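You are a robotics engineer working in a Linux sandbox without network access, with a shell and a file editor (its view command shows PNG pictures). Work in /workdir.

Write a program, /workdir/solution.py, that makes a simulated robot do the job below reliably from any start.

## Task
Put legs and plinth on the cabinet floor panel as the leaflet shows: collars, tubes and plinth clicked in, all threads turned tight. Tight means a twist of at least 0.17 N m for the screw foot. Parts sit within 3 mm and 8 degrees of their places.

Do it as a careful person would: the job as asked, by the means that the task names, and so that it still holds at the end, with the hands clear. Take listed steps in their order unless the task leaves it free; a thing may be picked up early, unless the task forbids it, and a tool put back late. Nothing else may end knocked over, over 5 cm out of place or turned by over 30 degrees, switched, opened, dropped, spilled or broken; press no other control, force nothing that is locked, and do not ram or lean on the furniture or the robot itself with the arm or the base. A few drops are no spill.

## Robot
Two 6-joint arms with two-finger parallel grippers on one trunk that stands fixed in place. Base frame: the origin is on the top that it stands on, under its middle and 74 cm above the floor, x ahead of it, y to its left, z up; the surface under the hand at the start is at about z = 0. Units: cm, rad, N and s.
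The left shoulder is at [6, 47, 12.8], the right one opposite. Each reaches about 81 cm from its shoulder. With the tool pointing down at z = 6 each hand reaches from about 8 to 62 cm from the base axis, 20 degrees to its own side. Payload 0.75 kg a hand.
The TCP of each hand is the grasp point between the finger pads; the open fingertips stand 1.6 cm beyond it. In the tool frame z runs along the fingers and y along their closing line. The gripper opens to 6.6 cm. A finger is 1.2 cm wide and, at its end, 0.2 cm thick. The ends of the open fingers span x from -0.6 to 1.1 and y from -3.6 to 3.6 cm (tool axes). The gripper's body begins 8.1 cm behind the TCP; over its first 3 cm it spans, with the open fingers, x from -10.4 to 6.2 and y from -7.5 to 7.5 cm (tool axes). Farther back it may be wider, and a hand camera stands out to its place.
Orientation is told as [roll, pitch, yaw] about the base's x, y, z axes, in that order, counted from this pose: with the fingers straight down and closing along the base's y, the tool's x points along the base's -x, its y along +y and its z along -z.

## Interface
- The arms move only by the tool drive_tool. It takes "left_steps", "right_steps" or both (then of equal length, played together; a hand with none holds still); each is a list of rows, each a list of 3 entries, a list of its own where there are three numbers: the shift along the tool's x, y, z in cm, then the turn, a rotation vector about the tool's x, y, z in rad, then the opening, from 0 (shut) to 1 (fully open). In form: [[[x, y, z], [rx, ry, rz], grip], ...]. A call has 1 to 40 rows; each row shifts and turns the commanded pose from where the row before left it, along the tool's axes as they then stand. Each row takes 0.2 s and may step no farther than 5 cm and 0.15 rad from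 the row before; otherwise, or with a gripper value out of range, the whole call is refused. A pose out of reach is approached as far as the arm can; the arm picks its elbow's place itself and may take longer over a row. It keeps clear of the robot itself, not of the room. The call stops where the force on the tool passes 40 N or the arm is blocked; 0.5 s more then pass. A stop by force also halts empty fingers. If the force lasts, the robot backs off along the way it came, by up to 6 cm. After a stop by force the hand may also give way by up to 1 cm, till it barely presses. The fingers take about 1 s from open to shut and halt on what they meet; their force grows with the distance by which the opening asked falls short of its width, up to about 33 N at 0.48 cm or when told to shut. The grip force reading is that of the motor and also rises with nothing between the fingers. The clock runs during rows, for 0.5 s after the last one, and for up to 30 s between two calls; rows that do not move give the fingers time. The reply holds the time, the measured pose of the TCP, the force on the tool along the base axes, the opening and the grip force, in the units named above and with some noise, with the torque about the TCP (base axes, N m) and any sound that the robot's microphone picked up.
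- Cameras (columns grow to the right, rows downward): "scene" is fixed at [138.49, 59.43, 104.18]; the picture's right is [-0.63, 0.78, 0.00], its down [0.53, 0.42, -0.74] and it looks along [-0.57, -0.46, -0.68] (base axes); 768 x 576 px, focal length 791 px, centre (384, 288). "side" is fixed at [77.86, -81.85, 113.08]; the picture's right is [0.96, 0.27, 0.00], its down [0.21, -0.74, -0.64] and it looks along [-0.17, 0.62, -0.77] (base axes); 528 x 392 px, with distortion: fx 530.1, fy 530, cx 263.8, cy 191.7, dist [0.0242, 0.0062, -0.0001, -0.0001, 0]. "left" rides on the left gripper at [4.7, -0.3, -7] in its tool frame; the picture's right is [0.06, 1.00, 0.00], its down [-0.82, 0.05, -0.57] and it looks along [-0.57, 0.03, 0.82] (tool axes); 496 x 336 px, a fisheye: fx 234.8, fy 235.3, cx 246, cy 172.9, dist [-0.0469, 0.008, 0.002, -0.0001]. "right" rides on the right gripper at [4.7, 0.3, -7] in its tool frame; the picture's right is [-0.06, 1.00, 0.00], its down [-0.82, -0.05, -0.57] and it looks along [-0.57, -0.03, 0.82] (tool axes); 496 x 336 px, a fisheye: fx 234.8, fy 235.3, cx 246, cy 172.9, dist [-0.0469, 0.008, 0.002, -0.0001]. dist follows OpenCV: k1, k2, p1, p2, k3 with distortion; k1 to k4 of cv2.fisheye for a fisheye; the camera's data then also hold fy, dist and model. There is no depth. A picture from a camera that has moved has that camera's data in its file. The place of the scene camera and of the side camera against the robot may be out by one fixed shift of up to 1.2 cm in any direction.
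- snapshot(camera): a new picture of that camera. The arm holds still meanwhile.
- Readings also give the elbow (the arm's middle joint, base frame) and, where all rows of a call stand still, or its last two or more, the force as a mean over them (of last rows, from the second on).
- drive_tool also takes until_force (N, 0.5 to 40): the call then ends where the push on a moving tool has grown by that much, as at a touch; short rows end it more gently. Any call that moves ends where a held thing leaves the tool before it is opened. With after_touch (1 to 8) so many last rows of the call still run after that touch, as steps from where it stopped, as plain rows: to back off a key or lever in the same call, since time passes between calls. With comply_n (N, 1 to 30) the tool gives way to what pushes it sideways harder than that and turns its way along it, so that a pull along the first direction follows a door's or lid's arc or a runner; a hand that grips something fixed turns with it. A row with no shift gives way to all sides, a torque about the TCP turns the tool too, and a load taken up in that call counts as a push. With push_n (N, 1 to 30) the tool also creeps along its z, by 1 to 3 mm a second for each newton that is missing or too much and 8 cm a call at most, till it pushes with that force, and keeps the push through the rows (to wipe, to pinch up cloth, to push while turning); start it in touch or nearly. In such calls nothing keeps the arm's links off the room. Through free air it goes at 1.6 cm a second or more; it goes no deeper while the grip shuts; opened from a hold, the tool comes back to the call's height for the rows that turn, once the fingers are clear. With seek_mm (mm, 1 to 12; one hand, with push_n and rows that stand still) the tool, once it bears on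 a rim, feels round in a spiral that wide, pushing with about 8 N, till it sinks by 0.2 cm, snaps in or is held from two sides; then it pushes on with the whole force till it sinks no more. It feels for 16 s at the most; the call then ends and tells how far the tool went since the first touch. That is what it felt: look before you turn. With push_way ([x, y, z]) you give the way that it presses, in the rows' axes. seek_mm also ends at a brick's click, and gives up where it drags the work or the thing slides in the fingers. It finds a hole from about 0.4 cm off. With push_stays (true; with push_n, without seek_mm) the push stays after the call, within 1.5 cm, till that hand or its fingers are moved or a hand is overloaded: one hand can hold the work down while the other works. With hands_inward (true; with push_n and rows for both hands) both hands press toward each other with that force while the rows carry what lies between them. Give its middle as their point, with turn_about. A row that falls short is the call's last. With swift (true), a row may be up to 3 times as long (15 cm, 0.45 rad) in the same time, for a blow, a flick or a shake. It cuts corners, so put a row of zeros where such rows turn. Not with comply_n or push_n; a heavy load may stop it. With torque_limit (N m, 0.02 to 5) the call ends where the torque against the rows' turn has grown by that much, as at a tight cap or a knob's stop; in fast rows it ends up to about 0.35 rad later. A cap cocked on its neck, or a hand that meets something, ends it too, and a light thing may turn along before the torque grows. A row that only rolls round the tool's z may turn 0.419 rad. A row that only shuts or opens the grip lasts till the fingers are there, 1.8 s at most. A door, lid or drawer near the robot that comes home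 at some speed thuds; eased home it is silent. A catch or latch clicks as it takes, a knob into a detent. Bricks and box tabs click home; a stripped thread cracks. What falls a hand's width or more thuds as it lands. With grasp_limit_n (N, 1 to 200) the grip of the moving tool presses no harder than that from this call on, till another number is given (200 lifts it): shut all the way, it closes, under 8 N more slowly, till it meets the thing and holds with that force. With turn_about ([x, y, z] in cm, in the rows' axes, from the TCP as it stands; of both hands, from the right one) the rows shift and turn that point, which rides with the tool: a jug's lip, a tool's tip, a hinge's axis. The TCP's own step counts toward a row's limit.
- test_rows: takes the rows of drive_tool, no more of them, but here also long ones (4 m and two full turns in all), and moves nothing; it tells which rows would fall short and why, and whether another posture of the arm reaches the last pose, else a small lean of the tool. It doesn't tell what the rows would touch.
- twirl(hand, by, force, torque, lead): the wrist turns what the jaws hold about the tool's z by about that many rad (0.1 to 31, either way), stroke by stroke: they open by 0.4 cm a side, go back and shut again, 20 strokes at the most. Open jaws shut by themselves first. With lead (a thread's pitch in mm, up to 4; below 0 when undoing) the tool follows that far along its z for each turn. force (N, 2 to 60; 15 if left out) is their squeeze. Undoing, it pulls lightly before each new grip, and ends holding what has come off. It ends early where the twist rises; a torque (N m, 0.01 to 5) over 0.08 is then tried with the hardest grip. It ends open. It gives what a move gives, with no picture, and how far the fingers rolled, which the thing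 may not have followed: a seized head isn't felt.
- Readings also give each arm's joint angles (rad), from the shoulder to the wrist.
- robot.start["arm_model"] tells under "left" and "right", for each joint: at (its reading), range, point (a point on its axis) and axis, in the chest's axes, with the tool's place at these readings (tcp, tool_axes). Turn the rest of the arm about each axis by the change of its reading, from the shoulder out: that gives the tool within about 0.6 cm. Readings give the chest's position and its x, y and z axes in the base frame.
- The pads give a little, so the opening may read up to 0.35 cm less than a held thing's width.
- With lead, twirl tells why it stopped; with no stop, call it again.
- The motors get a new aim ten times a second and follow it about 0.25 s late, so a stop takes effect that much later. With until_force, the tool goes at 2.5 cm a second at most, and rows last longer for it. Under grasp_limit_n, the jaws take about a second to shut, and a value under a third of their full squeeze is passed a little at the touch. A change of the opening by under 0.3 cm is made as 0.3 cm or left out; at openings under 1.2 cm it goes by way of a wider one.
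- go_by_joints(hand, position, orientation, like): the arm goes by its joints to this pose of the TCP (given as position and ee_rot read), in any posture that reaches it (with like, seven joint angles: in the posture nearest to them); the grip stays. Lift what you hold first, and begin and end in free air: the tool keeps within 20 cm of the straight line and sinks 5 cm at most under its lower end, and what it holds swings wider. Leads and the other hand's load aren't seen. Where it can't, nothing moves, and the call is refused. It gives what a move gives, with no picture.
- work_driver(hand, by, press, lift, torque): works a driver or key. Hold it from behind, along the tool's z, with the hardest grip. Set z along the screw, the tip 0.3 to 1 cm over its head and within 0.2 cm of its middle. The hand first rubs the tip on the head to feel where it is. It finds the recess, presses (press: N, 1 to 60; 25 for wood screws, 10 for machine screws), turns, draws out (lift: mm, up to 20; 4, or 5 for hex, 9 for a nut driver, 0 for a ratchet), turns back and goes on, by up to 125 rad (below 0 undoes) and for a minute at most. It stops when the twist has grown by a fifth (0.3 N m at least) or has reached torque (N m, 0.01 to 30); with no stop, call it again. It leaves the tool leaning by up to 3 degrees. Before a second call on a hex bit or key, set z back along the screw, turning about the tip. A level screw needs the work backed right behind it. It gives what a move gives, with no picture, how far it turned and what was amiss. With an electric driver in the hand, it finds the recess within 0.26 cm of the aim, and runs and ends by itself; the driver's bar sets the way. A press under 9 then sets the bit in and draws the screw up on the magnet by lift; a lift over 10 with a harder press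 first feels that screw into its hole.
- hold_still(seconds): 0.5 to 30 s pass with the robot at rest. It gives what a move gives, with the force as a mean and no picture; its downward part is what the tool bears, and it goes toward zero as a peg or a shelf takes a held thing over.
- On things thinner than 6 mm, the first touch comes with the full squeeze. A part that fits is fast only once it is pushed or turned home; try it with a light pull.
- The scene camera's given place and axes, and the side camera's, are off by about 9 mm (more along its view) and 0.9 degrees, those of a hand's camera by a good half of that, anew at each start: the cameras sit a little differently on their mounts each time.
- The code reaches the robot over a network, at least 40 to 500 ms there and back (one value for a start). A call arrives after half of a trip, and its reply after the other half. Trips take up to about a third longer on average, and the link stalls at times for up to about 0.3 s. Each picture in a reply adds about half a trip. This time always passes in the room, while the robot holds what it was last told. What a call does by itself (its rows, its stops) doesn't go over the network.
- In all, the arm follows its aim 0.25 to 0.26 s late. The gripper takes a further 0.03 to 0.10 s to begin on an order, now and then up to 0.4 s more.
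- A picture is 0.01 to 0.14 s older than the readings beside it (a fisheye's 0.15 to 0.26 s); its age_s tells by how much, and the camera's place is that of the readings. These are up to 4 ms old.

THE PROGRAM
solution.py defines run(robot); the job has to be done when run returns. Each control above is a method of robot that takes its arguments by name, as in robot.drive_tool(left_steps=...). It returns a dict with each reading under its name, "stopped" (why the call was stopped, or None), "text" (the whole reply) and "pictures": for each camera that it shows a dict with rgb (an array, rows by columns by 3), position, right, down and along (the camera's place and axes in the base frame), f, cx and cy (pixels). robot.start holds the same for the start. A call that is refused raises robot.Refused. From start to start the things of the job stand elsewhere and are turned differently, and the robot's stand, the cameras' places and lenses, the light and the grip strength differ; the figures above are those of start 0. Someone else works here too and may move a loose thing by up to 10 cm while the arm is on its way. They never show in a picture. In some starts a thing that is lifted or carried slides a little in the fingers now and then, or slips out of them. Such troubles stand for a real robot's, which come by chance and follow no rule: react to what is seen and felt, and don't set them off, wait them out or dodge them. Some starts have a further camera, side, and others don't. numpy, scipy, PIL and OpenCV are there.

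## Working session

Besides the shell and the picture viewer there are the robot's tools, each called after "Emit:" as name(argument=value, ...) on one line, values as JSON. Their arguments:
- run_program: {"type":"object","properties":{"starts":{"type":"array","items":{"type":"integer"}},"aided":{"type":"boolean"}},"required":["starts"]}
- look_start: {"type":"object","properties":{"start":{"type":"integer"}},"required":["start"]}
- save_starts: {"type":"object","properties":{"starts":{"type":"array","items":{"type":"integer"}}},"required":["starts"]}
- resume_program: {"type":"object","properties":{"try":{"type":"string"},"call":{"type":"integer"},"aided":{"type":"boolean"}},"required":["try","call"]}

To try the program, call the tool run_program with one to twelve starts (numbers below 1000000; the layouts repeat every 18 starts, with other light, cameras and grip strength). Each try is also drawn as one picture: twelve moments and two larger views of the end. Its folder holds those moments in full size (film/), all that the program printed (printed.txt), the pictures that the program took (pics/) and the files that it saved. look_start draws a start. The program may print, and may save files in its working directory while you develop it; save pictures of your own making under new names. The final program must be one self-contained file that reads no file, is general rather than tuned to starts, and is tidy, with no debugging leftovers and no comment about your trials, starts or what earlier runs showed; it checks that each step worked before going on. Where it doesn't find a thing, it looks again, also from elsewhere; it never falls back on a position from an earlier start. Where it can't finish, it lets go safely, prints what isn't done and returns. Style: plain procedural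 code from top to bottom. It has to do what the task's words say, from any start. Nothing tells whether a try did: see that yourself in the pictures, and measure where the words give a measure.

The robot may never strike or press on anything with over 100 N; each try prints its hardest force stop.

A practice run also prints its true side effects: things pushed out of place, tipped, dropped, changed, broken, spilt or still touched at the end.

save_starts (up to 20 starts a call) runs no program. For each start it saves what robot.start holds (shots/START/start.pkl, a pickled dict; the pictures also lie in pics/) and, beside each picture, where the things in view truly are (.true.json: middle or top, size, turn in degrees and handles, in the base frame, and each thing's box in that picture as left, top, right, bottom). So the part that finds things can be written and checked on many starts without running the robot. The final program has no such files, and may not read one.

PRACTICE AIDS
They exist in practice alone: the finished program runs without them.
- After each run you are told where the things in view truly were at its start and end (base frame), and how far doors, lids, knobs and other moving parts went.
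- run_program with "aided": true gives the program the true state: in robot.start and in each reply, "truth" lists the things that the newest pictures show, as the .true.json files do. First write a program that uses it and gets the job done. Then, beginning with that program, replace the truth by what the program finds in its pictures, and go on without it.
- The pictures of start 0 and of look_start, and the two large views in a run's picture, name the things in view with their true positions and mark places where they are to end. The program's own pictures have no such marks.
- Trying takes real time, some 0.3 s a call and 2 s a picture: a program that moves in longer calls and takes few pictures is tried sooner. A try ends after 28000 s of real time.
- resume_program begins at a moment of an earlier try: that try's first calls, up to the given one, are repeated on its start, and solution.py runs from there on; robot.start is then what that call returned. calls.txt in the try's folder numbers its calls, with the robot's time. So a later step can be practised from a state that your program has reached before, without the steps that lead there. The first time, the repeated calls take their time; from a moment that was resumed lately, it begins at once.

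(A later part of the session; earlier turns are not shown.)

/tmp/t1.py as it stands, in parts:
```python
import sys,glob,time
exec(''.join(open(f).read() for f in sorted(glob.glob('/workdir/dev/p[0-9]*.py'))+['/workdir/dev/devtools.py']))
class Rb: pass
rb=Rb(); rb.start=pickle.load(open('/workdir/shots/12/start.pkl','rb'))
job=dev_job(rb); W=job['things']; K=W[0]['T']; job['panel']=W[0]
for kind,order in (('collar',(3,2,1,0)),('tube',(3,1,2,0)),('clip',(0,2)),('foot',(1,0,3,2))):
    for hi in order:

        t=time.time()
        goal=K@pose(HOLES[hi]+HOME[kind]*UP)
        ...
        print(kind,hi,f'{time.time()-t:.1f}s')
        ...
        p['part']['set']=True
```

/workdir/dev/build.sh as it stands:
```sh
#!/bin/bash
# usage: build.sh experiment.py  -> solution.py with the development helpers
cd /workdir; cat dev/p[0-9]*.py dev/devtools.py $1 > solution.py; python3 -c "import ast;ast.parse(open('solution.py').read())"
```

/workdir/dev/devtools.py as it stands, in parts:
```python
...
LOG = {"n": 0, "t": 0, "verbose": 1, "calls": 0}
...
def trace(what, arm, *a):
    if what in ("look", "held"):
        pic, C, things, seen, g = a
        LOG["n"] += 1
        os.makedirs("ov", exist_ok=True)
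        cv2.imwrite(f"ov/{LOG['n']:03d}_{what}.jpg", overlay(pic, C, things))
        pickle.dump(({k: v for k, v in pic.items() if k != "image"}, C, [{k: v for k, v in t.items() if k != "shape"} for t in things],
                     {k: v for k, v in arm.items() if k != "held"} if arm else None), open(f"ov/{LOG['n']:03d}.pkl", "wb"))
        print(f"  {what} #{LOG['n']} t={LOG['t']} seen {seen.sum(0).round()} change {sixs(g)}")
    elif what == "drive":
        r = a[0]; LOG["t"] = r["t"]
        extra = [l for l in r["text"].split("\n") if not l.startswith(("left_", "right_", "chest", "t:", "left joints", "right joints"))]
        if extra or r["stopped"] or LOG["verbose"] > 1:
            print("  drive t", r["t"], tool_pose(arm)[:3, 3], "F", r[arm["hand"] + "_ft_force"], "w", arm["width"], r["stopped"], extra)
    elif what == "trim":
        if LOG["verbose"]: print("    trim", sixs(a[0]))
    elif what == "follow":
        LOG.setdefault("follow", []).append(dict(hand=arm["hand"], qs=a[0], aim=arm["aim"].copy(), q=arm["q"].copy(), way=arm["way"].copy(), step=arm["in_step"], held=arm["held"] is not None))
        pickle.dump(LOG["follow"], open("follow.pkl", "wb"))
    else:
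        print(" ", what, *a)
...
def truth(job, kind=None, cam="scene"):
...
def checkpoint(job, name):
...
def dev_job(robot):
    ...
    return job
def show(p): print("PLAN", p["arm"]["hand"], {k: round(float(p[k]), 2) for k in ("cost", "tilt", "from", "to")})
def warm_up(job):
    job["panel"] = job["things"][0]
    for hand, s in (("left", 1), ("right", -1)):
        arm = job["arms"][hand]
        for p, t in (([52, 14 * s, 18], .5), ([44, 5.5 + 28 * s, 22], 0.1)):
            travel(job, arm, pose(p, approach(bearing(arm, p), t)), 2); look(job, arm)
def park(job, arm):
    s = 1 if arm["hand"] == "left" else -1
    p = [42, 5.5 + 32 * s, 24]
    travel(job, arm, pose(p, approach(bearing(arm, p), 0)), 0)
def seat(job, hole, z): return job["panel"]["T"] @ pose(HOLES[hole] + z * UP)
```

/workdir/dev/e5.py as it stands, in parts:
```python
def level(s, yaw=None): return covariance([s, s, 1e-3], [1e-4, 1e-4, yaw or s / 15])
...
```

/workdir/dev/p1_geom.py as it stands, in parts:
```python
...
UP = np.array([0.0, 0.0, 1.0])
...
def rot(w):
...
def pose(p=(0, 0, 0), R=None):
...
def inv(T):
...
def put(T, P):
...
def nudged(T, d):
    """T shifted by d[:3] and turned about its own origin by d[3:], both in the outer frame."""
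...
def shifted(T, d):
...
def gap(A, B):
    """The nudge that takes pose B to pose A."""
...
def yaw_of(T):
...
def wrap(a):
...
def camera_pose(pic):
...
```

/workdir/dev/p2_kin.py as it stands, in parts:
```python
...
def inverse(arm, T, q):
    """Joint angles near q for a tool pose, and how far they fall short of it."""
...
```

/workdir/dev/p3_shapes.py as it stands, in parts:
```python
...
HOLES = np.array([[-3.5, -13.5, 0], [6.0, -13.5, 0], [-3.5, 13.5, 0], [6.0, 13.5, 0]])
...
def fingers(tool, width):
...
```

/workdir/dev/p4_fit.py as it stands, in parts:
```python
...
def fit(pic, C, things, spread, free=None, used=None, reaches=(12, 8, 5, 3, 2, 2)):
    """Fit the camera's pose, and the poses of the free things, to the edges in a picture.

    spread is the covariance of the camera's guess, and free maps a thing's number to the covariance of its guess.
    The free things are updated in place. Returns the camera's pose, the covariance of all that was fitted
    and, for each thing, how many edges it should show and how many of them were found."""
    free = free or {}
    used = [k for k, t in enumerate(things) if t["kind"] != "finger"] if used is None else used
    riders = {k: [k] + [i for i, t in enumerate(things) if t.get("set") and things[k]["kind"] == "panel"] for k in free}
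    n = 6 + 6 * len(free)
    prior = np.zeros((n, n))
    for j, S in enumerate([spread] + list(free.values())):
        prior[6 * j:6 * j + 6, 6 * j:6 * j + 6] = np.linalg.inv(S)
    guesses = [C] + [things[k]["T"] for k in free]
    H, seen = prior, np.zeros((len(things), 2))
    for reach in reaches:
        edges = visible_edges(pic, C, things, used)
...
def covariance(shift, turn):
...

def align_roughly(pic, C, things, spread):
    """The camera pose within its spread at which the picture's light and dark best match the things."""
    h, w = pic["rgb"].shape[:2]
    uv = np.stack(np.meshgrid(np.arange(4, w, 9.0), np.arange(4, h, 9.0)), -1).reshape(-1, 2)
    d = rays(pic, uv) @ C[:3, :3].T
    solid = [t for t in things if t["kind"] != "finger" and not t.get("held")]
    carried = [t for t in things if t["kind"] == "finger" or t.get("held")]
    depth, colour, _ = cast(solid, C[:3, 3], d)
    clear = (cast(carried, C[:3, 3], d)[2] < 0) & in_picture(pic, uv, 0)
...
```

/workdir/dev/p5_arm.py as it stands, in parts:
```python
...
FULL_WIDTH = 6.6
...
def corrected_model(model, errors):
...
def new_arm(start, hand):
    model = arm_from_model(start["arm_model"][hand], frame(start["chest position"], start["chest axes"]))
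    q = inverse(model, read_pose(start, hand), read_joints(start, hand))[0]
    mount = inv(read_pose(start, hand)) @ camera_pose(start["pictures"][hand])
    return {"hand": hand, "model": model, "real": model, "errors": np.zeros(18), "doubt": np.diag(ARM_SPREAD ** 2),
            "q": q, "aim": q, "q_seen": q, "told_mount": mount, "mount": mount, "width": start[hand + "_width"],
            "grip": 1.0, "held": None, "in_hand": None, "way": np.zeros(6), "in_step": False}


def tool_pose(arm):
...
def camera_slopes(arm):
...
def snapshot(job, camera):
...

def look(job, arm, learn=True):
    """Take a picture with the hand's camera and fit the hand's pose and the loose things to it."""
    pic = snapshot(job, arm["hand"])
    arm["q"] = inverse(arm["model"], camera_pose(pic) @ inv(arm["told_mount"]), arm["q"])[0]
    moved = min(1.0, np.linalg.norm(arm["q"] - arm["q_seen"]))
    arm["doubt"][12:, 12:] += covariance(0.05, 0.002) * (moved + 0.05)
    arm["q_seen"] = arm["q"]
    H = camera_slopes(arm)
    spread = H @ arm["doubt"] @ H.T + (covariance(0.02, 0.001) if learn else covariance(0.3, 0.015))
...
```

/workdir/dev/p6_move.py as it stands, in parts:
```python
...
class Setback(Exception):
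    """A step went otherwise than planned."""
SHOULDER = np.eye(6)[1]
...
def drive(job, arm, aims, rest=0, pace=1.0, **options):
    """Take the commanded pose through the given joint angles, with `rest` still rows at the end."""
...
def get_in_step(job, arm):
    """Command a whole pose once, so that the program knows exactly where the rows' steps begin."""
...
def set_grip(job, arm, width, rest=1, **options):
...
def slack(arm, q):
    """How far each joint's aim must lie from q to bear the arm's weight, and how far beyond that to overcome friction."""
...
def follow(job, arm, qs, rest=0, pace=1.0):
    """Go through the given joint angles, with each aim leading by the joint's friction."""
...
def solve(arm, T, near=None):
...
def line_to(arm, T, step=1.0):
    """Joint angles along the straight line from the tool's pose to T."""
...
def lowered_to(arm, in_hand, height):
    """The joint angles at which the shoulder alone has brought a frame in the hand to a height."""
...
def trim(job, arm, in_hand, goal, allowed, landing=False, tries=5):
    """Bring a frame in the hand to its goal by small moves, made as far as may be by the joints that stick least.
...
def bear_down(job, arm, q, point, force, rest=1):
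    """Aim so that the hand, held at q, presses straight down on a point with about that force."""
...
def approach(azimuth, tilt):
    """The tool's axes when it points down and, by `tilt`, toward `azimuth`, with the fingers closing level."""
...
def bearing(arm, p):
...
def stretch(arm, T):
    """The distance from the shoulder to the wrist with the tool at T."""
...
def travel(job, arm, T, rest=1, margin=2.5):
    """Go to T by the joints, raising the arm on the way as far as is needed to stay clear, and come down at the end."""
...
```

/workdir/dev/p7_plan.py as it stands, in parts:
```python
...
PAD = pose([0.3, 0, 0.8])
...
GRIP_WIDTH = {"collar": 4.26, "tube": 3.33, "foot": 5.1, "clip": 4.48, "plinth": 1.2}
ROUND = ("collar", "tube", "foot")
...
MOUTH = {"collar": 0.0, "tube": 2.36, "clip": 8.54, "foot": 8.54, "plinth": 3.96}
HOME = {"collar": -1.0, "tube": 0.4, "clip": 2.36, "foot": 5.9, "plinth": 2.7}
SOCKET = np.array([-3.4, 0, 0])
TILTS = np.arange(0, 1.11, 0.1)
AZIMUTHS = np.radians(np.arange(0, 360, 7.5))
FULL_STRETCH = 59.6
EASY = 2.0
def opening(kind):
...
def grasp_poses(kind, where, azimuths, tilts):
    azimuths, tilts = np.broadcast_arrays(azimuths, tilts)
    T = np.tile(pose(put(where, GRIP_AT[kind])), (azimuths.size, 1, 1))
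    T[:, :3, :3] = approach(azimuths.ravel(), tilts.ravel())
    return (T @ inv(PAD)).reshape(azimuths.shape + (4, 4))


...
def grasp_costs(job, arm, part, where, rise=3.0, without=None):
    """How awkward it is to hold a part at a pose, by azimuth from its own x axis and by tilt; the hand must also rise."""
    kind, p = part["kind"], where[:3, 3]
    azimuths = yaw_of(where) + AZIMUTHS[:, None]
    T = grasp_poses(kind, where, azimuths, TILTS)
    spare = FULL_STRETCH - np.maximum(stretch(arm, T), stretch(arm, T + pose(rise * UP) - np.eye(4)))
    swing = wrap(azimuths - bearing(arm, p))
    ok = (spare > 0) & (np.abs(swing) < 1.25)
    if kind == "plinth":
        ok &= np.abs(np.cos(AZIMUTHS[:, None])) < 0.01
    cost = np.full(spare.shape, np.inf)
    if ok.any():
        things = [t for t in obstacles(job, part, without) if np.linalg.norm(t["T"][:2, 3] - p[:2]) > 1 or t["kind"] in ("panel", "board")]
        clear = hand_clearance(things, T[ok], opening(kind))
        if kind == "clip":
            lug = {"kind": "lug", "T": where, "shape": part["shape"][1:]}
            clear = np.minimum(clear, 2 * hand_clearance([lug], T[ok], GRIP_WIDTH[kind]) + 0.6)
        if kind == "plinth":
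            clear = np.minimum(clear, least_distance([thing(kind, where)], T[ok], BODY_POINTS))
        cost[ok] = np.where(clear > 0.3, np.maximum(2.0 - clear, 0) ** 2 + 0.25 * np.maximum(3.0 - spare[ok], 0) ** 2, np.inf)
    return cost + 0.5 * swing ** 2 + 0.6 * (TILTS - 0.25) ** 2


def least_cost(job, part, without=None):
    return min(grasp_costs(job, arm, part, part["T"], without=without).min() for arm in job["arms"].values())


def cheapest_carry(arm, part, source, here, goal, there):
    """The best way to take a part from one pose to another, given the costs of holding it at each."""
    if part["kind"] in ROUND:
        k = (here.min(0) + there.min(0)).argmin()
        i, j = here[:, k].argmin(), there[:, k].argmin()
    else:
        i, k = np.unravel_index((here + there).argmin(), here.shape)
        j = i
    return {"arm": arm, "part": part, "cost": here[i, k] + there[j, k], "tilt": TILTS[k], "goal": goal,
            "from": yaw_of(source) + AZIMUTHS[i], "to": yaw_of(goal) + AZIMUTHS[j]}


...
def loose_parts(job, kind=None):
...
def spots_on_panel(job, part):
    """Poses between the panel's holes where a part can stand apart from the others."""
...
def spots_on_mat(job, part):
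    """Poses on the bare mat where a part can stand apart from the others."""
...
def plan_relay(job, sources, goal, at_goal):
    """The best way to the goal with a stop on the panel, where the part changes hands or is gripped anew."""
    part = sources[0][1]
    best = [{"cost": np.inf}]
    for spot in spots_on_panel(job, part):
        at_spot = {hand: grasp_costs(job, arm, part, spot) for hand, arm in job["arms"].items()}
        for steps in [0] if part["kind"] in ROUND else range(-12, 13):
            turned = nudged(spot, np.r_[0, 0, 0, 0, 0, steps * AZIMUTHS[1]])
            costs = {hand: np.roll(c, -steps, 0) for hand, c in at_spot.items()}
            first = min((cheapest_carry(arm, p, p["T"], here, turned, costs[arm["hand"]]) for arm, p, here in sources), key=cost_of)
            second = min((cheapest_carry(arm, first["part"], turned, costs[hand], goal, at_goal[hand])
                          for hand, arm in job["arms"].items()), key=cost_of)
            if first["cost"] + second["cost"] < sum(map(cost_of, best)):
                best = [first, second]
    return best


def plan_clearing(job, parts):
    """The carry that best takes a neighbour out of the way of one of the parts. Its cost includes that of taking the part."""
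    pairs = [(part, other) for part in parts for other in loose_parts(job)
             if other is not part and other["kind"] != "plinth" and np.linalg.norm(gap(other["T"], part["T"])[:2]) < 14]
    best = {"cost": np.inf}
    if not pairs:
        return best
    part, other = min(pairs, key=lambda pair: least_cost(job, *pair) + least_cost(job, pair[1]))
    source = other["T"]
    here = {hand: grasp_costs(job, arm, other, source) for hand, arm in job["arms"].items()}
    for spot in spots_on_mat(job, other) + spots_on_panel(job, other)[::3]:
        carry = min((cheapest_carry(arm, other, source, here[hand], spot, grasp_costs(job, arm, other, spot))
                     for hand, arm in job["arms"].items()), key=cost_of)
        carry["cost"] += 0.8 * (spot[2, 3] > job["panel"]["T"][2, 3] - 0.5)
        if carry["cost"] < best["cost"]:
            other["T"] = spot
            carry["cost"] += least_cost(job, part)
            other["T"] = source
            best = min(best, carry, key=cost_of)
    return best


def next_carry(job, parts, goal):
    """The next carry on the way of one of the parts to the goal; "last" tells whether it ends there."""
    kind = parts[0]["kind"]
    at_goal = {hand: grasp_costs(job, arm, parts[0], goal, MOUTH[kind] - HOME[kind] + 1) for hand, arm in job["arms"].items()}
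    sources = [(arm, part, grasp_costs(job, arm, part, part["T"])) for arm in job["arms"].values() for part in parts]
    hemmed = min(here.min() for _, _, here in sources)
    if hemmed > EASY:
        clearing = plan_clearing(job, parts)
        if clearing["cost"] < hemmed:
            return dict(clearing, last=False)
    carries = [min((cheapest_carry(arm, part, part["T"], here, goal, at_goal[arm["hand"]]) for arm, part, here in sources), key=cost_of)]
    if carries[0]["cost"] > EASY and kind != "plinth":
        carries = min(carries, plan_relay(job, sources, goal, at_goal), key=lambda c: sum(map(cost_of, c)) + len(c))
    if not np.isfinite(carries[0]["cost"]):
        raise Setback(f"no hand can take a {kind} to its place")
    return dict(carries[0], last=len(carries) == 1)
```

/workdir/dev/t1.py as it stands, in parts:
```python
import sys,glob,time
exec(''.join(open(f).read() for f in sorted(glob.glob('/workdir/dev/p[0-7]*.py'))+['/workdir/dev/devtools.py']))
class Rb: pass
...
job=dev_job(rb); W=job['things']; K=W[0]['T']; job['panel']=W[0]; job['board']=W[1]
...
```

```bash
cd /workdir; python3 - <<'E'
s=open('dev/p7_plan.py').read()
a=s.index('    hemmed = min(')
s=s[:a]+'''    carries = [min((cheapest_carry(arm, part, part["T"], here, goal, at_goal[arm["hand"]]) for arm, part, here in sources), key=cost_of)]
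    if carries[0]["cost"] > EASY and kind != "plinth":
        carries = min(carries, plan_relay(job, sources, goal, at_goal), key=lambda c: sum(map(cost_of, c)) + len(c))
    carry = dict(carries[0], last=len(carries) == 1)
    if carry["cost"] > EASY:
        clearing = dict(plan_clearing(job, parts), last=False)
        if clearing["cost"] + 1 < carry["cost"]:
            carry = clearing
    if not np.isfinite(carry["cost"]):
        raise Setback(f"no hand can take a {kind} to its place")
    return carry
'''
s=s.replace('''    pairs = [(part, other) for part in parts for other in loose_parts(job)
             if other is not part and other["kind"] != "plinth" and np.linalg.norm(gap(other["T"], part["T"])[:2]) < 14]
''','''    pairs = [(part, other) for part in parts for other in loose_parts(job)
             if other is not part and other["kind"] != "plinth" and np.linalg.norm(gap(other["T"], part["T"])[:2]) < 14
             and least_cost(job, part, other) < least_cost(job, part) - 0.3]
''')
open('dev/p7_plan.py','w').write(s)
E
time python3 dev/t1.py
```

```text
collar 3 5.1s right collar [ 43.3 -29.5] -> [55.7  0.5] yaw 0.00 cost 0.3 tilt 0.7 az 0.4 0.8
collar 3 0.7s left collar [55.7  0.5] -> [65.2 19. ] yaw 0.00 cost 0.2 tilt 0.7 az -0.8 -0.4
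collar 2 14.0s right tube [ 51.1 -29.5] -> [ 42.7  -31.25] yaw 0.00 cost 0.0 tilt 0.2 az 0.4 0.4
collar 2 4.8s right collar [ 58.9 -29.5] -> [55.7  0.5] yaw 0.00 cost 0.3 tilt 0.7 az 0.3 0.8
collar 2 0.6s left collar [55.7  0.5] -> [55.7 19. ] yaw 0.00 cost 0.2 tilt 0.7 az -0.8 -0.5
collar 1 10.7s right tube [ 58.9 -20.5] -> [ 53.2  -27.75] yaw 0.00 cost 0.2 tilt 0.3 az 0.5 0.4
collar 1 0.4s right collar [ 66.7 -20.5] -> [65.2 -8. ] yaw 0.00 cost 0.5 tilt 0.8 az 0.0 0.5
collar 0 13.8s right tube [ 53.2  -27.75] -> [ 60.2  -24.25] yaw 0.00 cost 0.2 tilt 0.3 az 0.4 0.4
collar 0 6.4s right collar [ 51.1 -20.5] -> [55.7 -8. ] yaw 0.00 cost 2.4 tilt 0.6 az 1.7 0.7
tube 3 4.7s right tube [ 60.2  -24.25] -> [51.7  0.5] yaw 0.00 cost 0.2 tilt 0.6 az 0.4 0.8
tube 3 0.6s left tube [51.7  0.5] -> [65.2 19. ] yaw 0.00 cost 0.1 tilt 0.6 az -0.8 -0.4
tube 1 0.4s right tube [ 42.7  -31.25] -> [65.2 -8. ] yaw 0.00 cost 0.5 tilt 0.9 az 0.4 0.5
tube 2 4.6s right tube [ 66.7 -29.5] -> [51.7  0.5] yaw 0.00 cost 0.2 tilt 0.6 az 0.3 0.8
tube 2 0.6s left tube [51.7  0.5] -> [55.7 19. ] yaw 0.00 cost 0.1 tilt 0.6 az -0.8 -0.5
tube 0 0.3s right tube [ 43.3 -20.5] -> [55.7 -8. ] yaw 0.00 cost 0.1 tilt 0.5 az 0.7 0.7
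clip 0 6.8s left clip [64.5 31.7] -> [55.7  2.5] yaw 0.00 cost 0.5 tilt 0.6 az -0.5 -0.5
clip 0 0.4s right clip [55.7  2.5] -> [55.7 -8. ] yaw 0.00 cost 1.9 tilt 0.8 az 0.4 0.4
clip 2 0.3s left clip [64.5 40.7] -> [55.7 19. ] yaw 0.00 cost 0.0 tilt 0.3 az -0.3 -0.3
foot 1 7.0s left foot [43.8 40.7] -> [55.7  4.5] yaw 0.00 cost 0.1 tilt 0.6 az -0.1 -0.7
foot 1 0.9s right foot [55.7  4.5] -> [65.2 -8. ] yaw 0.00 cost 1.0 tilt 0.9 az 0.5 0.7
foot 0 0.7s left foot [52.5 40.7] -> [55.7 -8. ] yaw 0.00 cost 1.3 tilt 1.1 az -0.9 -0.8
foot 3 0.5s left foot [43.8 31.7] -> [65.2 19. ] yaw 0.00 cost 0.5 tilt 0.7 az -1.0 -0.4
foot 2 0.4s left foot [52.5 31.7] -> [55.7 19. ] yaw 0.00 cost 0.0 tilt 0.3 az -0.3 -0.5
plinth 0 0.0s left plinth [44.1  5.5] -> [52.3  5.5] yaw 0.00 cost 1.0 tilt 0.5 az -1.6 -1.6
real	1m25.721s
user	1m25.137s
sys	0m0.192s
```

```bash
cd /workdir; python3 - <<'E'
s=open('dev/p7_plan.py').read()
def sub(a,b):
    global s
    assert s.count(a)==1,a; s=s.replace(a,b)
sub('''def least_cost(job, part, without=None):
    return min(grasp_costs(job, arm, part, part["T"], without=without).min() for arm in job["arms"].values())
''','''def least_cost(job, part, by_tilt=0.0, without=None):
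    return min((grasp_costs(job, arm, part, part["T"], without=without) + by_tilt).min() for arm in job["arms"].values())
''')
a=s.index('def plan_clearing'); b=s.index('def next_carry')
s=s[:a]+'''def plan_clearing(job, parts, by_tilt):
    """The carry that best takes a neighbour out of the way of one of the parts, and the cost of taking that part then."""
    pairs = [(least_cost(job, part, by_tilt, other) + least_cost(job, other), part, other) for part in parts for other in loose_parts(job)
             if other["kind"] not in ("plinth", part["kind"]) and np.linalg.norm(gap(other["T"], part["T"])[:2]) < 14]
    best = {"cost": np.inf, "rank": np.inf}
    if not pairs:
        return best
    _, part, other = min(pairs, key=lambda pair: pair[0])
    source = other["T"]
    here = {hand: grasp_costs(job, arm, other, source) for hand, arm in job["arms"].items()}
    for spot in spots_on_mat(job, other) + spots_on_panel(job, other)[::3]:
        carry = min((cheapest_carry(arm, other, source, here[hand], spot, grasp_costs(job, arm, other, spot))
                     for hand, arm in job["arms"].items()), key=cost_of)
        if carry["cost"] < EASY:
            other["T"] = spot
            carry["cost"] += least_cost(job, part, by_tilt)
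            carry["rank"] = carry["cost"] + 0.3 * sum(min(least_cost(job, p, by_tilt), 5) for p in parts)
            carry["rank"] += spot[2, 3] > job["panel"]["T"][2, 3] - 0.5
            other["T"] = source
            best = min(best, carry, key=lambda c: c["rank"])
    return best


'''+s[b:]
sub('''        clearing = dict(plan_clearing(job, parts), last=False)
''','''        clearing = dict(plan_clearing(job, parts, np.min(list(at_goal.values()), (0, 1))), last=False)
''')
open('dev/p7_plan.py','w').write(s)
E
time python3 dev/t1.py | head -16
```

```text
collar 3 4.2s right collar [ 43.3 -29.5] -> [55.7  0.5] yaw 0.00 cost 0.3 tilt 0.7 az 0.4 0.8
collar 3 0.6s left collar [55.7  0.5] -> [65.2 19. ] yaw 0.00 cost 0.2 tilt 0.7 az -0.8 -0.4
collar 2 21.2s right tube [ 51.1 -29.5] -> [ 42.7  -31.25] yaw 0.00 cost 0.0 tilt 0.2 az 0.4 0.4
collar 2 4.3s right collar [ 58.9 -29.5] -> [55.7  0.5] yaw 0.00 cost 0.3 tilt 0.7 az 0.3 0.8
collar 2 0.5s left collar [55.7  0.5] -> [55.7 19. ] yaw 0.00 cost 0.2 tilt 0.7 az -0.8 -0.5
collar 1 15.3s right tube [ 58.9 -20.5] -> [ 60.2  -31.25] yaw 0.00 cost 0.6 tilt 0.3 az 0.5 0.3
collar 1 0.3s right collar [ 66.7 -20.5] -> [65.2 -8. ] yaw 0.00 cost 0.5 tilt 0.8 az -0.1 0.5
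collar 0 0.3s right collar [ 51.1 -20.5] -> [55.7 -8. ] yaw 0.00 cost 1.9 tilt 0.7 az 1.7 0.7
tube 3 4.5s right tube [ 42.7  -31.25] -> [51.7  0.5] yaw 0.00 cost 0.2 tilt 0.6 az 0.4 0.8
tube 3 0.5s left tube [51.7  0.5] -> [65.2 19. ] yaw 0.00 cost 0.1 tilt 0.6 az -0.8 -0.4
tube 1 0.3s right tube [ 60.2  -31.25] -> [65.2 -8. ] yaw 0.00 cost 0.5 tilt 0.9 az 0.3 0.5
tube 2 4.6s right tube [ 66.7 -29.5] -> [51.7  0.5] yaw 0.00 cost 0.2 tilt 0.6 az 0.3 0.8
tube 2 0.5s left tube [51.7  0.5] -> [55.7 19. ] yaw 0.00 cost 0.1 tilt 0.6 az -0.8 -0.5
tube 0 0.3s right tube [ 43.3 -20.5] -> [55.7 -8. ] yaw 0.00 cost 0.1 tilt 0.5 az 0.7 0.7
clip 0 6.8s left clip [64.5 31.7] -> [55.7  2.5] yaw 0.00 cost 0.5 tilt 0.6 az -0.5 -0.5
clip 0 0.4s right clip [55.7  2.5] -> [55.7 -8. ] yaw 0.00 cost 1.9 tilt 0.8 az 0.4 0.4
real	1m15.063s
user	1m15.043s
sys	0m0.161s
```

```bash
cd /workdir; python3 - <<'E'
def sub(f,a,b,n=1):
    s=open(f).read(); assert s.count(a)==n,(f,a,s.count(a)); open(f,'w').write(s.replace(a,b))
sub('dev/p4_fit.py','if t.get("set") and things[k]["kind"] == "panel"]','if "hole" in t and things[k]["kind"] == "panel"]')
sub('dev/p4_fit.py','''def align_roughly(''','''def level(shift, turn=1e-3):
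    """The covariance of a thing that stands on a level face."""
    return covariance([shift, shift, 1e-3], [1e-4, 1e-4, turn])


def align_roughly(''')
sub('dev/p7_plan.py','''    T[:, :3, :3] = approach(azimuths.ravel(), tilts.ravel())''','''    T[:, :3, :3] = approach(yaw_of(where) + azimuths.ravel(), tilts.ravel())''')
sub('dev/p7_plan.py','''    azimuths = yaw_of(where) + AZIMUTHS[:, None]
    T = grasp_poses(kind, where, azimuths, TILTS)''','''    T = grasp_poses(kind, where, AZIMUTHS[:, None], TILTS)''')
sub('dev/p7_plan.py','swing = wrap(azimuths - bearing(arm, p))','swing = wrap(yaw_of(where) + AZIMUTHS[:, None] - bearing(arm, p))')
sub('dev/p7_plan.py','"from": yaw_of(source) + AZIMUTHS[i], "to": yaw_of(goal) + AZIMUTHS[j]}','"from": AZIMUTHS[i], "to": AZIMUTHS[j]}')
sub('dev/p7_plan.py','def cheapest_carry(arm, part, source, here, goal, there):','def cheapest_carry(arm, part, here, goal, there):')
sub('dev/p7_plan.py','cheapest_carry(arm, p, p["T"], here, turned,','cheapest_carry(arm, p, here, turned,')
sub('dev/p7_plan.py','cheapest_carry(arm, first["part"], turned, costs[hand]','cheapest_carry(arm, first["part"], costs[hand]')
sub('dev/p7_plan.py','cheapest_carry(arm, other, source, here[hand]','cheapest_carry(arm, other, here[hand]')
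sub('dev/p7_plan.py','cheapest_carry(arm, part, part["T"], here, goal','cheapest_carry(arm, part, here, goal')
s=open('dev/p5_arm.py').read()
a=s.index('def look(')
s=s[:a]+'''def look(job, arm):
    """Take a picture with the hand's camera and fit the hand's pose, the panel and the loose parts to it.

    Returns the view: the picture, its camera's pose and all that it may show."""
    pic = snapshot(job, arm["hand"])
    arm["q"] = inverse(arm["model"], camera_pose(pic) @ inv(arm["told_mount"]), arm["q"])[0]
    moved = min(1.0, np.linalg.norm(arm["q"] - arm["q_seen"]))
    arm["doubt"][12:, 12:] += covariance(0.05, 0.002) * (moved + 0.05)
    arm["q_seen"] = arm["q"]
    H = camera_slopes(arm)
    spread = H @ arm["doubt"] @ H.T + covariance(0.02, 0.001)
    guess = tool_pose(arm) @ arm["mount"]
    if arm["held"] is not None:
        arm["held"]["T"] = tool_pose(arm) @ arm["in_hand"]
    things = job["things"] + fingers(tool_pose(arm), arm["width"])
    used = [k for k, t in enumerate(job["things"]) if not t.get("held")]
    C, reaches = guess, (8, 5, 3, 2, 2)
    if np.trace(spread[3:, 3:]) > 0.015 ** 2:
        C, reaches = align_roughly(pic, guess, things, spread), (12, 8, 5, 3, 2, 2)
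        things = job["things"] + fingers(C @ inv(arm["mount"]), arm["width"])
    free = {k: things[k]["spread"] for k in used if "spread" in things[k] and "hole" not in things[k]}
    C, after, seen = fit(pic, C, things, spread, free, used, reaches)
    for j, k in enumerate(free):
        things[k]["spread"] = after[6 + 6 * j:12 + 6 * j, 6 + 6 * j:12 + 6 * j] + level(0.03, 1e-4 if things[k]["kind"] in ROUND else 0.003)
    for t, counts in zip(things, seen):
        t["seen"] = counts
    gain = arm["doubt"] @ H.T @ np.linalg.inv(spread)
    arm["errors"] = arm["errors"] + gain @ gap(C, guess)
    arm["doubt"] = arm["doubt"] - gain @ (spread - after[:6, :6]) @ gain.T
    arm["real"] = corrected_model(arm["model"], arm["errors"])
    trace("look", arm, pic, C, things, seen, gap(C, guess))
    return pic, C, job["things"] + fingers(C @ inv(arm["mount"]), arm["width"])


def shows(part):
    """Whether the last picture showed the part's outline where it is believed to be."""
    return part["seen"][1] > max(6, 0.4 * part["seen"][0])


def refit(view, part, spread, reaches=(20, 14, 9, 6, 4, 3, 2, 2)):
    """Fit one part's pose to a view."""
    pic, C, things = view
    before = part["T"]
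    k = next(k for k, t in enumerate(things) if t is part)
    seen = fit(pic, C, things, covariance(1e-3, 1e-4), {k: spread}, [k], reaches)[2]
    part["seen"] = seen[k]
    trace("refit", None, pic, C, things, seen, gap(part["T"], before))


def look_at_held(job, arm):
    """Look, and measure how the held part sits in the fingers."""
    part = arm["held"]
    view = look(job, arm)
    tool = view[1] @ inv(arm["mount"])
    part["T"] = tool @ arm["in_hand"]
    refit(view, part, covariance(0.25, [0.04, 0.04, 1e-3 if part["kind"] in ROUND else 0.04]))
    arm["in_hand"] = inv(tool) @ part["T"]
'''
s=s.replace('"way": np.zeros(6), "in_step": False}','"way": np.zeros(6), "in_step": False, "parked": False}')
open('dev/p5_arm.py','w').write(s)
sub('dev/devtools.py','if what in ("look", "held"):','if what in ("look", "refit"):')
s=open('dev/devtools.py').read()
a=s.index('def show(p)')
s=s[:a]+'''def warm_up(job):
    job["panel"], job["board"] = job["things"][:2]
    for hand, s in (("left", 1), ("right", -1)):
        arm = job["arms"][hand]
        for p, t in (([52, 14 * s, 18], .5), ([44, 5.5 + 28 * s, 22], 0.1)):
            travel(job, arm, pose(p, approach(bearing(arm, p), t)), 2); look(job, arm)
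        park(job, arm)
    for t in job["things"]:
        if t["kind"] != "board": t["spread"] = level(0.15, 1e-3 if t["kind"] in ROUND else 0.01)
'''
s=s.replace('''    elif what == "trim":''','''    elif what == "carry":
        c = a[0]; print(f"CARRY t={LOG['t']}", arm["hand"], c["part"]["kind"], c["part"]["T"][:3, 3], "->", c["goal"][:3, 3], {k: round(float(c[k]), 2) for k in ("cost", "tilt", "from", "to")})
    elif what == "trim":''')
open('dev/devtools.py','w').write(s)
E
cat > dev/p8_steps.py <<'E'

# ---------------------------------------------------------------- taking and setting down

PECKS = 0.14 * np.array([(0, 0, 0), (0, 0, 0), (1, 0, 0), (-1, 0, 0), (0, 1, 0), (0, -1, 0), (1, 1, 0), (-1, -1, 0), (1, -1, 0), (-1, 1, 0)])


def above(arm, T, height):
    """T raised by a height, and drawn toward the shoulder as far as the arm's reach asks for."""
    T = shifted(T, height * UP)
    a = bearing(arm, T[:3, 3])
    return shifted(T, -max(0, stretch(arm, T) - FULL_STRETCH) * 1.1 * np.array([np.cos(a), np.sin(a), 0]))


def rise(job, arm, height):
    follow(job, arm, line_to(arm, above(arm, tool_pose(arm), height)))


def park(job, arm):
    p = arm["model"]["points"][1] * [1, 0.78, 0] + [35, 0, 24]
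    travel(job, arm, pose(p, approach(bearing(arm, p), 0)), 0)
    arm["parked"] = True


def make_way(job, arm):
    for other in job["arms"].values():
        if other is not arm and not other["parked"]:
            park(job, other)
    arm["parked"] = False


def look_for(job, arm, part):
    look(job, arm)
    if not shows(part):
        raise Setback(f"a {part['kind']} is not where it was seen")


def grips(arm, kind):
    return abs(arm["width"] - GRIP_WIDTH[kind] + 0.1) < 0.4


def check_hold(arm):
    if not grips(arm, arm["held"]["kind"]):
        raise Setback(f"the {arm['hand']} hand has no proper hold of a {arm['held']['kind']}")


def close_on(job, arm, part, azimuth, tilt):
    """Come down on a part with open fingers and grip it."""
    kind = part["kind"]
    make_way(job, arm)
    arm["grip"] = opening(kind) / FULL_WIDTH
    travel(job, arm, above(arm, grasp_poses(kind, part["T"], azimuth, tilt), 6))
    look_for(job, arm, part)
    follow(job, arm, line_to(arm, grasp_poses(kind, part["T"], azimuth, tilt)), 1)
    look_for(job, arm, part)
    trim(job, arm, PAD, grasp_poses(kind, part["T"], azimuth, tilt) @ PAD, np.array([0.2, 0.2, 0.2, 0.025, 0.025, 0.04]))
    set_grip(job, arm, 0, 1, grasp_limit_n=200)
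    arm["held"], arm["in_hand"], part["held"] = part, inv(tool_pose(arm)) @ part["T"], True
    trace("took", arm, kind, arm["width"], part["seen"], arm["in_hand"][:3, 3])
    check_hold(arm)


def let_go(job, arm):
    part = arm["held"]
    bear_down(job, arm, arm["q"], part["T"][:3, 3], 0, 0)
    arm["held"], part["held"] = None, False
    set_grip(job, arm, opening(part["kind"]))


def turned_to_suit(carry, goal):
    """The goal of a round part turned about its axis, so that the hand gets there from the planned side."""
    if carry["part"]["kind"] not in ROUND:
        return goal
    along = inv(carry["arm"]["in_hand"])[:3, 1]
    return pose(goal[:3, 3], rot(UP * (yaw_of(goal) + carry["to"] + np.pi / 2 - np.arctan2(along[1], along[0]))))


def bring_over(job, carry, goal, height):
    """Bring the held part to a height over a pose, and look at it there."""
    arm = carry["arm"]
    travel(job, arm, above(arm, turned_to_suit(carry, goal) @ inv(arm["in_hand"]), height))
    check_hold(arm)
    look_at_held(job, arm)


def land(job, arm, goal, allowed, depth):
    """Line the held part up over a pose and lower it by the shoulder, to a depth under it if nothing is in the way."""
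    follow(job, arm, line_to(arm, shifted(goal @ inv(arm["in_hand"]), 0.8 * UP)), 1)
    trim(job, arm, arm["in_hand"], goal, allowed, True)
    weight, friction = slack(arm, arm["q"])
    aim = arm["aim"].copy()
    aim[1] = (lowered_to(arm, arm["in_hand"], goal[2, 3] - depth) + weight + friction)[1] + 0.005
    arm["way"][1] = 1
    drive(job, arm, [aim], 1, 0.2)
    trace("landed", arm, arm["held"]["kind"], gap(arm["held"]["T"], goal))
    check_hold(arm)


def set_down(job, carry):
    """Stand the held part on a free spot."""
    arm, part = carry["arm"], carry["part"]
    bring_over(job, carry, carry["goal"], 3)
    goal = turned_to_suit(carry, carry["goal"])
    land(job, arm, goal, np.array([0.4, 0.4, 0.4, 0.025, 0.025, 0.05]), 0.3)
    for _ in range(2):
        if part["T"][2, 3] > goal[2, 3] + 0.2:
            drive(job, arm, [arm["aim"] + 0.01 * SHOULDER], 2)
    let_go(job, arm)
    part["T"] = pose(np.r_[part["T"][:2, 3], goal[2, 3]], rot(UP * yaw_of(part["T"])))
    part["spread"] = level(0.3, 1e-3 if part["kind"] in ROUND else 0.04)
    rise(job, arm, 4)


# ---------------------------------------------------------------- putting parts in their seats

def seat(job, kind, hole, height=None):
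    """Where a part belongs, or that pose at another height over the panel."""
    panel = job["panel"]["T"]
    height = HOME[kind] if height is None else height
    if kind != "plinth":
        return panel @ pose(HOLES[hole] + height * UP)
    a, b = (put(inv(panel) @ part_in(job, "clip", h)["T"], SOCKET) for h in (0, 2))
    return panel @ pose(np.r_[(a + b)[:2] / 2, height], rot(UP * np.arctan2(a[0] - b[0], b[1] - a[1])))


def part_in(job, kind, hole):
    return next((t for t in job["things"] if t["kind"] == kind and t.get("hole") == hole), None)


def unsettle_panel(job):
    job["panel"]["spread"] = job["panel"]["spread"] + level(0.25, 0.015)


def press_home(job, arm, goal):
    """Press the held part down harder and harder. Tells whether it clicked."""
    snaps = job["snaps"]
    for force in (3, 6, 10, 14, 18, 23, 28):
        reply = bear_down(job, arm, solve(arm, goal @ inv(arm["in_hand"])), goal[:3, 3], force, 2)
        trace("press", arm, force, gap(arm["held"]["T"], goal), reply.get(arm["hand"] + "_mean force"))
        if job["snaps"] > snaps or reply["stopped"]:
            break
    return job["snaps"] > snaps


def put_in(job, carry, hole):
    """Lead the held part into its seat, peck by peck, and take it as far down as it goes."""
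    arm, part = carry["arm"], carry["part"]
    kind = part["kind"]
    allowed = np.array([0.06, 0.06, 0.06, 0.02, 0.02, 0.1 if kind in ROUND else 0.015])
    if kind == "plinth":
        allowed[3:] = 0.01, 0.02, 0.004
    for n, peck in enumerate(PECKS):
        bring_over(job, carry, seat(job, kind, hole, MOUTH[kind]), 2 if n else 3)
        trace("checkpoint", arm, job, f"{kind}{hole}_{n}", carry)
        snaps = job["snaps"]
        entry = turned_to_suit(carry, seat(job, kind, hole, MOUTH[kind]))
        land(job, arm, shifted(entry, peck), allowed, 0.6)
        unsettle_panel(job)
        if part["T"][2, 3] < entry[2, 3] - 0.35:
            goal = turned_to_suit(carry, seat(job, kind, hole, HOME[kind] + THREAD * (kind == "foot")))
            follow(job, arm, line_to(arm, goal @ inv(arm["in_hand"]), 0.5), 1)
            trace("lowered", arm, gap(part["T"], goal))
            if kind in ("clip", "foot"):
                bear_down(job, arm, solve(arm, goal @ inv(arm["in_hand"])), goal[:3, 3], 2)
                trace("lowered", arm, gap(part["T"], goal))
                if part["T"][2, 3] < goal[2, 3] + 0.35:
                    return goal
            elif job["snaps"] > snaps or press_home(job, arm, goal):
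                return goal
        if not arm["in_step"]:
            get_in_step(job, arm)
        rise(job, arm, entry[2, 3] + 1.5 - part["T"][2, 3])
    raise Setback(f"a {kind} does not go into its seat")


def straighten_clip(job, arm, hole):
    """Turn the held clip on its tube till its lug points at the plinth's edge."""
    clip = arm["held"]
    for _ in range(3):
        look_at_held(job, arm)
        off = wrap(yaw_of(job["panel"]["T"]) - yaw_of(clip["T"]))
        trace("clip off", arm, np.degrees(off), gap(clip["T"], seat(job, "clip", hole)))
        if abs(off) < 0.012:
            break
        trim(job, arm, arm["in_hand"], nudged(clip["T"], np.r_[0, 0, 0, UP * off]), np.array([0.1, 0.1, 0.1, 0.02, 0.02, 0.006]), tries=3)


def fit_part(job, kind, hole):
    """Bring a loose part of a kind to a hole's leg, by as many carries as it takes, and leave it in its seat."""
    for _ in range(6):
        carry = next_carry(job, loose_parts(job, kind), seat(job, kind, hole))
        arm, part = carry["arm"], carry["part"]
        trace("carry", arm, carry)
        close_on(job, arm, part, carry["from"], carry["tilt"])
        rise(job, arm, 4)
        if not carry["last"]:
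            set_down(job, carry)
            continue
        goal = put_in(job, carry, hole)
        if kind == "clip":
            straighten_clip(job, arm, hole)
        let_go(job, arm)
        part["T"], part["hole"] = pose(seat(job, kind, hole)[:3, 3] * [1, 1, 0] + goal[2, 3] * UP, rot(UP * yaw_of(part["T"]))), hole
        if kind == "clip":
            refit(look(job, arm), part, covariance([0.03, 0.03, 0.1], [1e-3, 1e-3, 0.05]))
            trace("clip is", arm, gap(part["T"], seat(job, "clip", hole)))
        if kind != "foot":
            rise(job, arm, 4 + (MOUTH[kind] - HOME[kind]) * (kind == "clip"))
        return arm, part
    raise Setback(f"a {kind} does not get to its place")


# ---------------------------------------------------------------- screwing a foot down

THREAD = 0.9
LIGHT_SQUEEZE = 6
TIGHT_SQUEEZE = (14, 14, 17, 20, 23)


def plan_strokes(job, foot):
    """The arm, the tilt and the azimuths, falling, of the longest stroke round a foot that stays clear and within reach."""
    options = []
    for arm in job["arms"].values():
        cost = np.maximum(grasp_costs(job, arm, foot, foot["T"], 0), grasp_costs(job, arm, foot, shifted(foot["T"], -THREAD * UP), 0))
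        first = int(round((bearing(arm, foot["T"][:3, 3]) - yaw_of(foot["T"])) / AZIMUTHS[1])) + 8
        order = np.arange(first, first - 17, -1)
        for tilt, costs in zip(TILTS, cost[order % len(AZIMUTHS)].T):
            options += [(b - a - 1.5 * costs[a:b].max(), arm, tilt, order[a:b] * AZIMUTHS[1])
                        for a in range(14) for b in range(a + 4, 18) if costs[a:b].max() < 2.6]
    if not options:
        raise Setback("no hand can turn a foot")
    return max(options, key=lambda o: o[0])[1:]


def swing(job, arm, foot, azimuths, tilt):
    qs = [arm["q"]]
    for T in grasp_poses("foot", shifted(foot["T"], -0.15 * UP), np.array(azimuths), tilt):
        qs.append(solve(arm, T, qs[-1]))
    return follow(job, arm, qs[1:], 1, 1.3)


def height_left(job, arm, foot):
    """Look at a foot in its tube: how far it still has to go down."""
    unsettle_panel(job)
    refit(look(job, arm), foot, covariance([0.03, 0.03, 0.25], 1e-3), (14, 9, 6, 4, 3, 2, 2))
    home = seat(job, "foot", foot["hole"])[:3, 3]
    foot["T"] = pose(np.r_[home[:2], foot["T"][2, 3]], foot["T"][:3, :3])
    if not shows(foot):
        raise Setback("a foot is not in its tube")
    return foot["T"][2, 3] - home[2]


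def stroke(job, arm, foot, azimuths, tilt, squeeze):
    """Turn the foot by one stroke with a limited squeeze. Returns the twist that was read at its end."""
    set_grip(job, arm, 0, 1, grasp_limit_n=squeeze)
    width = arm["width"]
    reply = swing(job, arm, foot, azimuths[1:], tilt)
    trace("stroke", arm, squeeze, width, arm["width"], reply[arm["hand"] + "_moment"], reply[arm["hand"] + "_ft_force"], gap(grasp_poses("foot", shifted(foot["T"], -0.15 * UP), azimuths[-1], tilt), tool_pose(arm)))
    set_grip(job, arm, FULL_WIDTH)
    swing(job, arm, foot, azimuths[-2::-1], tilt)
    return reply[arm["hand"] + "_moment"][2]


def screw_down(job, last_arm, foot):
    """Run a foot down its thread with a light squeeze, then tighten it with one under which the fingers slip."""
    arm, tilt, azimuths = plan_strokes(job, foot)
    trace("strokes", arm, arm["hand"], tilt, wrap(azimuths[[0, -1]] + yaw_of(foot["T"])))
    middle = np.abs(wrap(azimuths + yaw_of(foot["T"]) - bearing(arm, foot["T"][:3, 3]))).argmin()
    rise(job, last_arm, 3)
    make_way(job, arm)
    arm["grip"] = 1.0
    travel(job, arm, above(arm, grasp_poses("foot", foot["T"], azimuths[middle], tilt), 3))
    height_left(job, arm, foot)
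    follow(job, arm, line_to(arm, grasp_poses("foot", foot["T"], azimuths[middle], tilt)))
    swing(job, arm, foot, azimuths[middle::-1], tilt)
    heights, twists = [height_left(job, arm, foot)], []
    fall = 0.3 * (azimuths[0] - azimuths[-1]) / (2 * np.pi)
    while len(heights) < 3 or heights[-1] > 0.3 or heights[-3] - heights[-1] > 0.6 * fall:
        if len(twists) * fall > 2.5 * THREAD:
            raise Setback("a foot does not run down its thread")
        twists.append(stroke(job, arm, foot, azimuths, tilt, LIGHT_SQUEEZE))
        heights.append(height_left(job, arm, foot))
        trace("height", arm, round(heights[-1], 3))
    for squeeze in TIGHT_SQUEEZE:
        twist = stroke(job, arm, foot, azimuths, tilt, squeeze)
        heights.append(height_left(job, arm, foot))
        trace("tight", arm, squeeze, twist - np.median(twists), round(heights[-1], 3))
        if twist - np.median(twists) > 0.22 and heights[-2] - heights[-1] < 0.5 * fall:
            foot["tight"] = True
            break
    swing(job, arm, foot, azimuths[:middle + 1], tilt)
    rise(job, arm, 4)
E
python3 - <<'E'
s=open('/workdir/dev/devtools.py').read()
s=s.replace('''    elif what == "carry":''','''    elif what == "checkpoint":
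        if LOG.get("checkpoints") and a[1].endswith("_0"):
            a[0]["carry"] = a[2]; checkpoint(a[0], a[1])
    elif what == "carry":''')
open('/workdir/dev/devtools.py','w').write(s)
E
cat > dev/e8.py <<'E'
STEPS = [("collar", h) for h in (3, 2, 1, 0)] + [("tube", h) for h in (3, 1, 2, 0)] + [("clip", h) for h in (0, 2)] + [("foot", h) for h in (1, 0, 3, 2)] + [("plinth", 0)]
def go_on(job):
    LOG["checkpoints"] = True
    for kind, hole in STEPS:
        if part_in(job, kind, hole) is not None: continue
        checkpoint(job, f"before_{kind}{hole}")
        try:
            arm, part = fit_part(job, kind, hole)
            if kind == "foot": screw_down(job, arm, part)
        except Setback as e:
            print("SETBACK", e); truth(job); return
        if kind in ("clip", "foot", "plinth"): truth(job, kind)
    for arm in job["arms"].values(): park(job, arm)
def run(robot):
    job = dev_job(robot)
    warm_up(job)
    go_on(job)
E
dev/build.sh dev/e8.py
```

```text
(no output)
```

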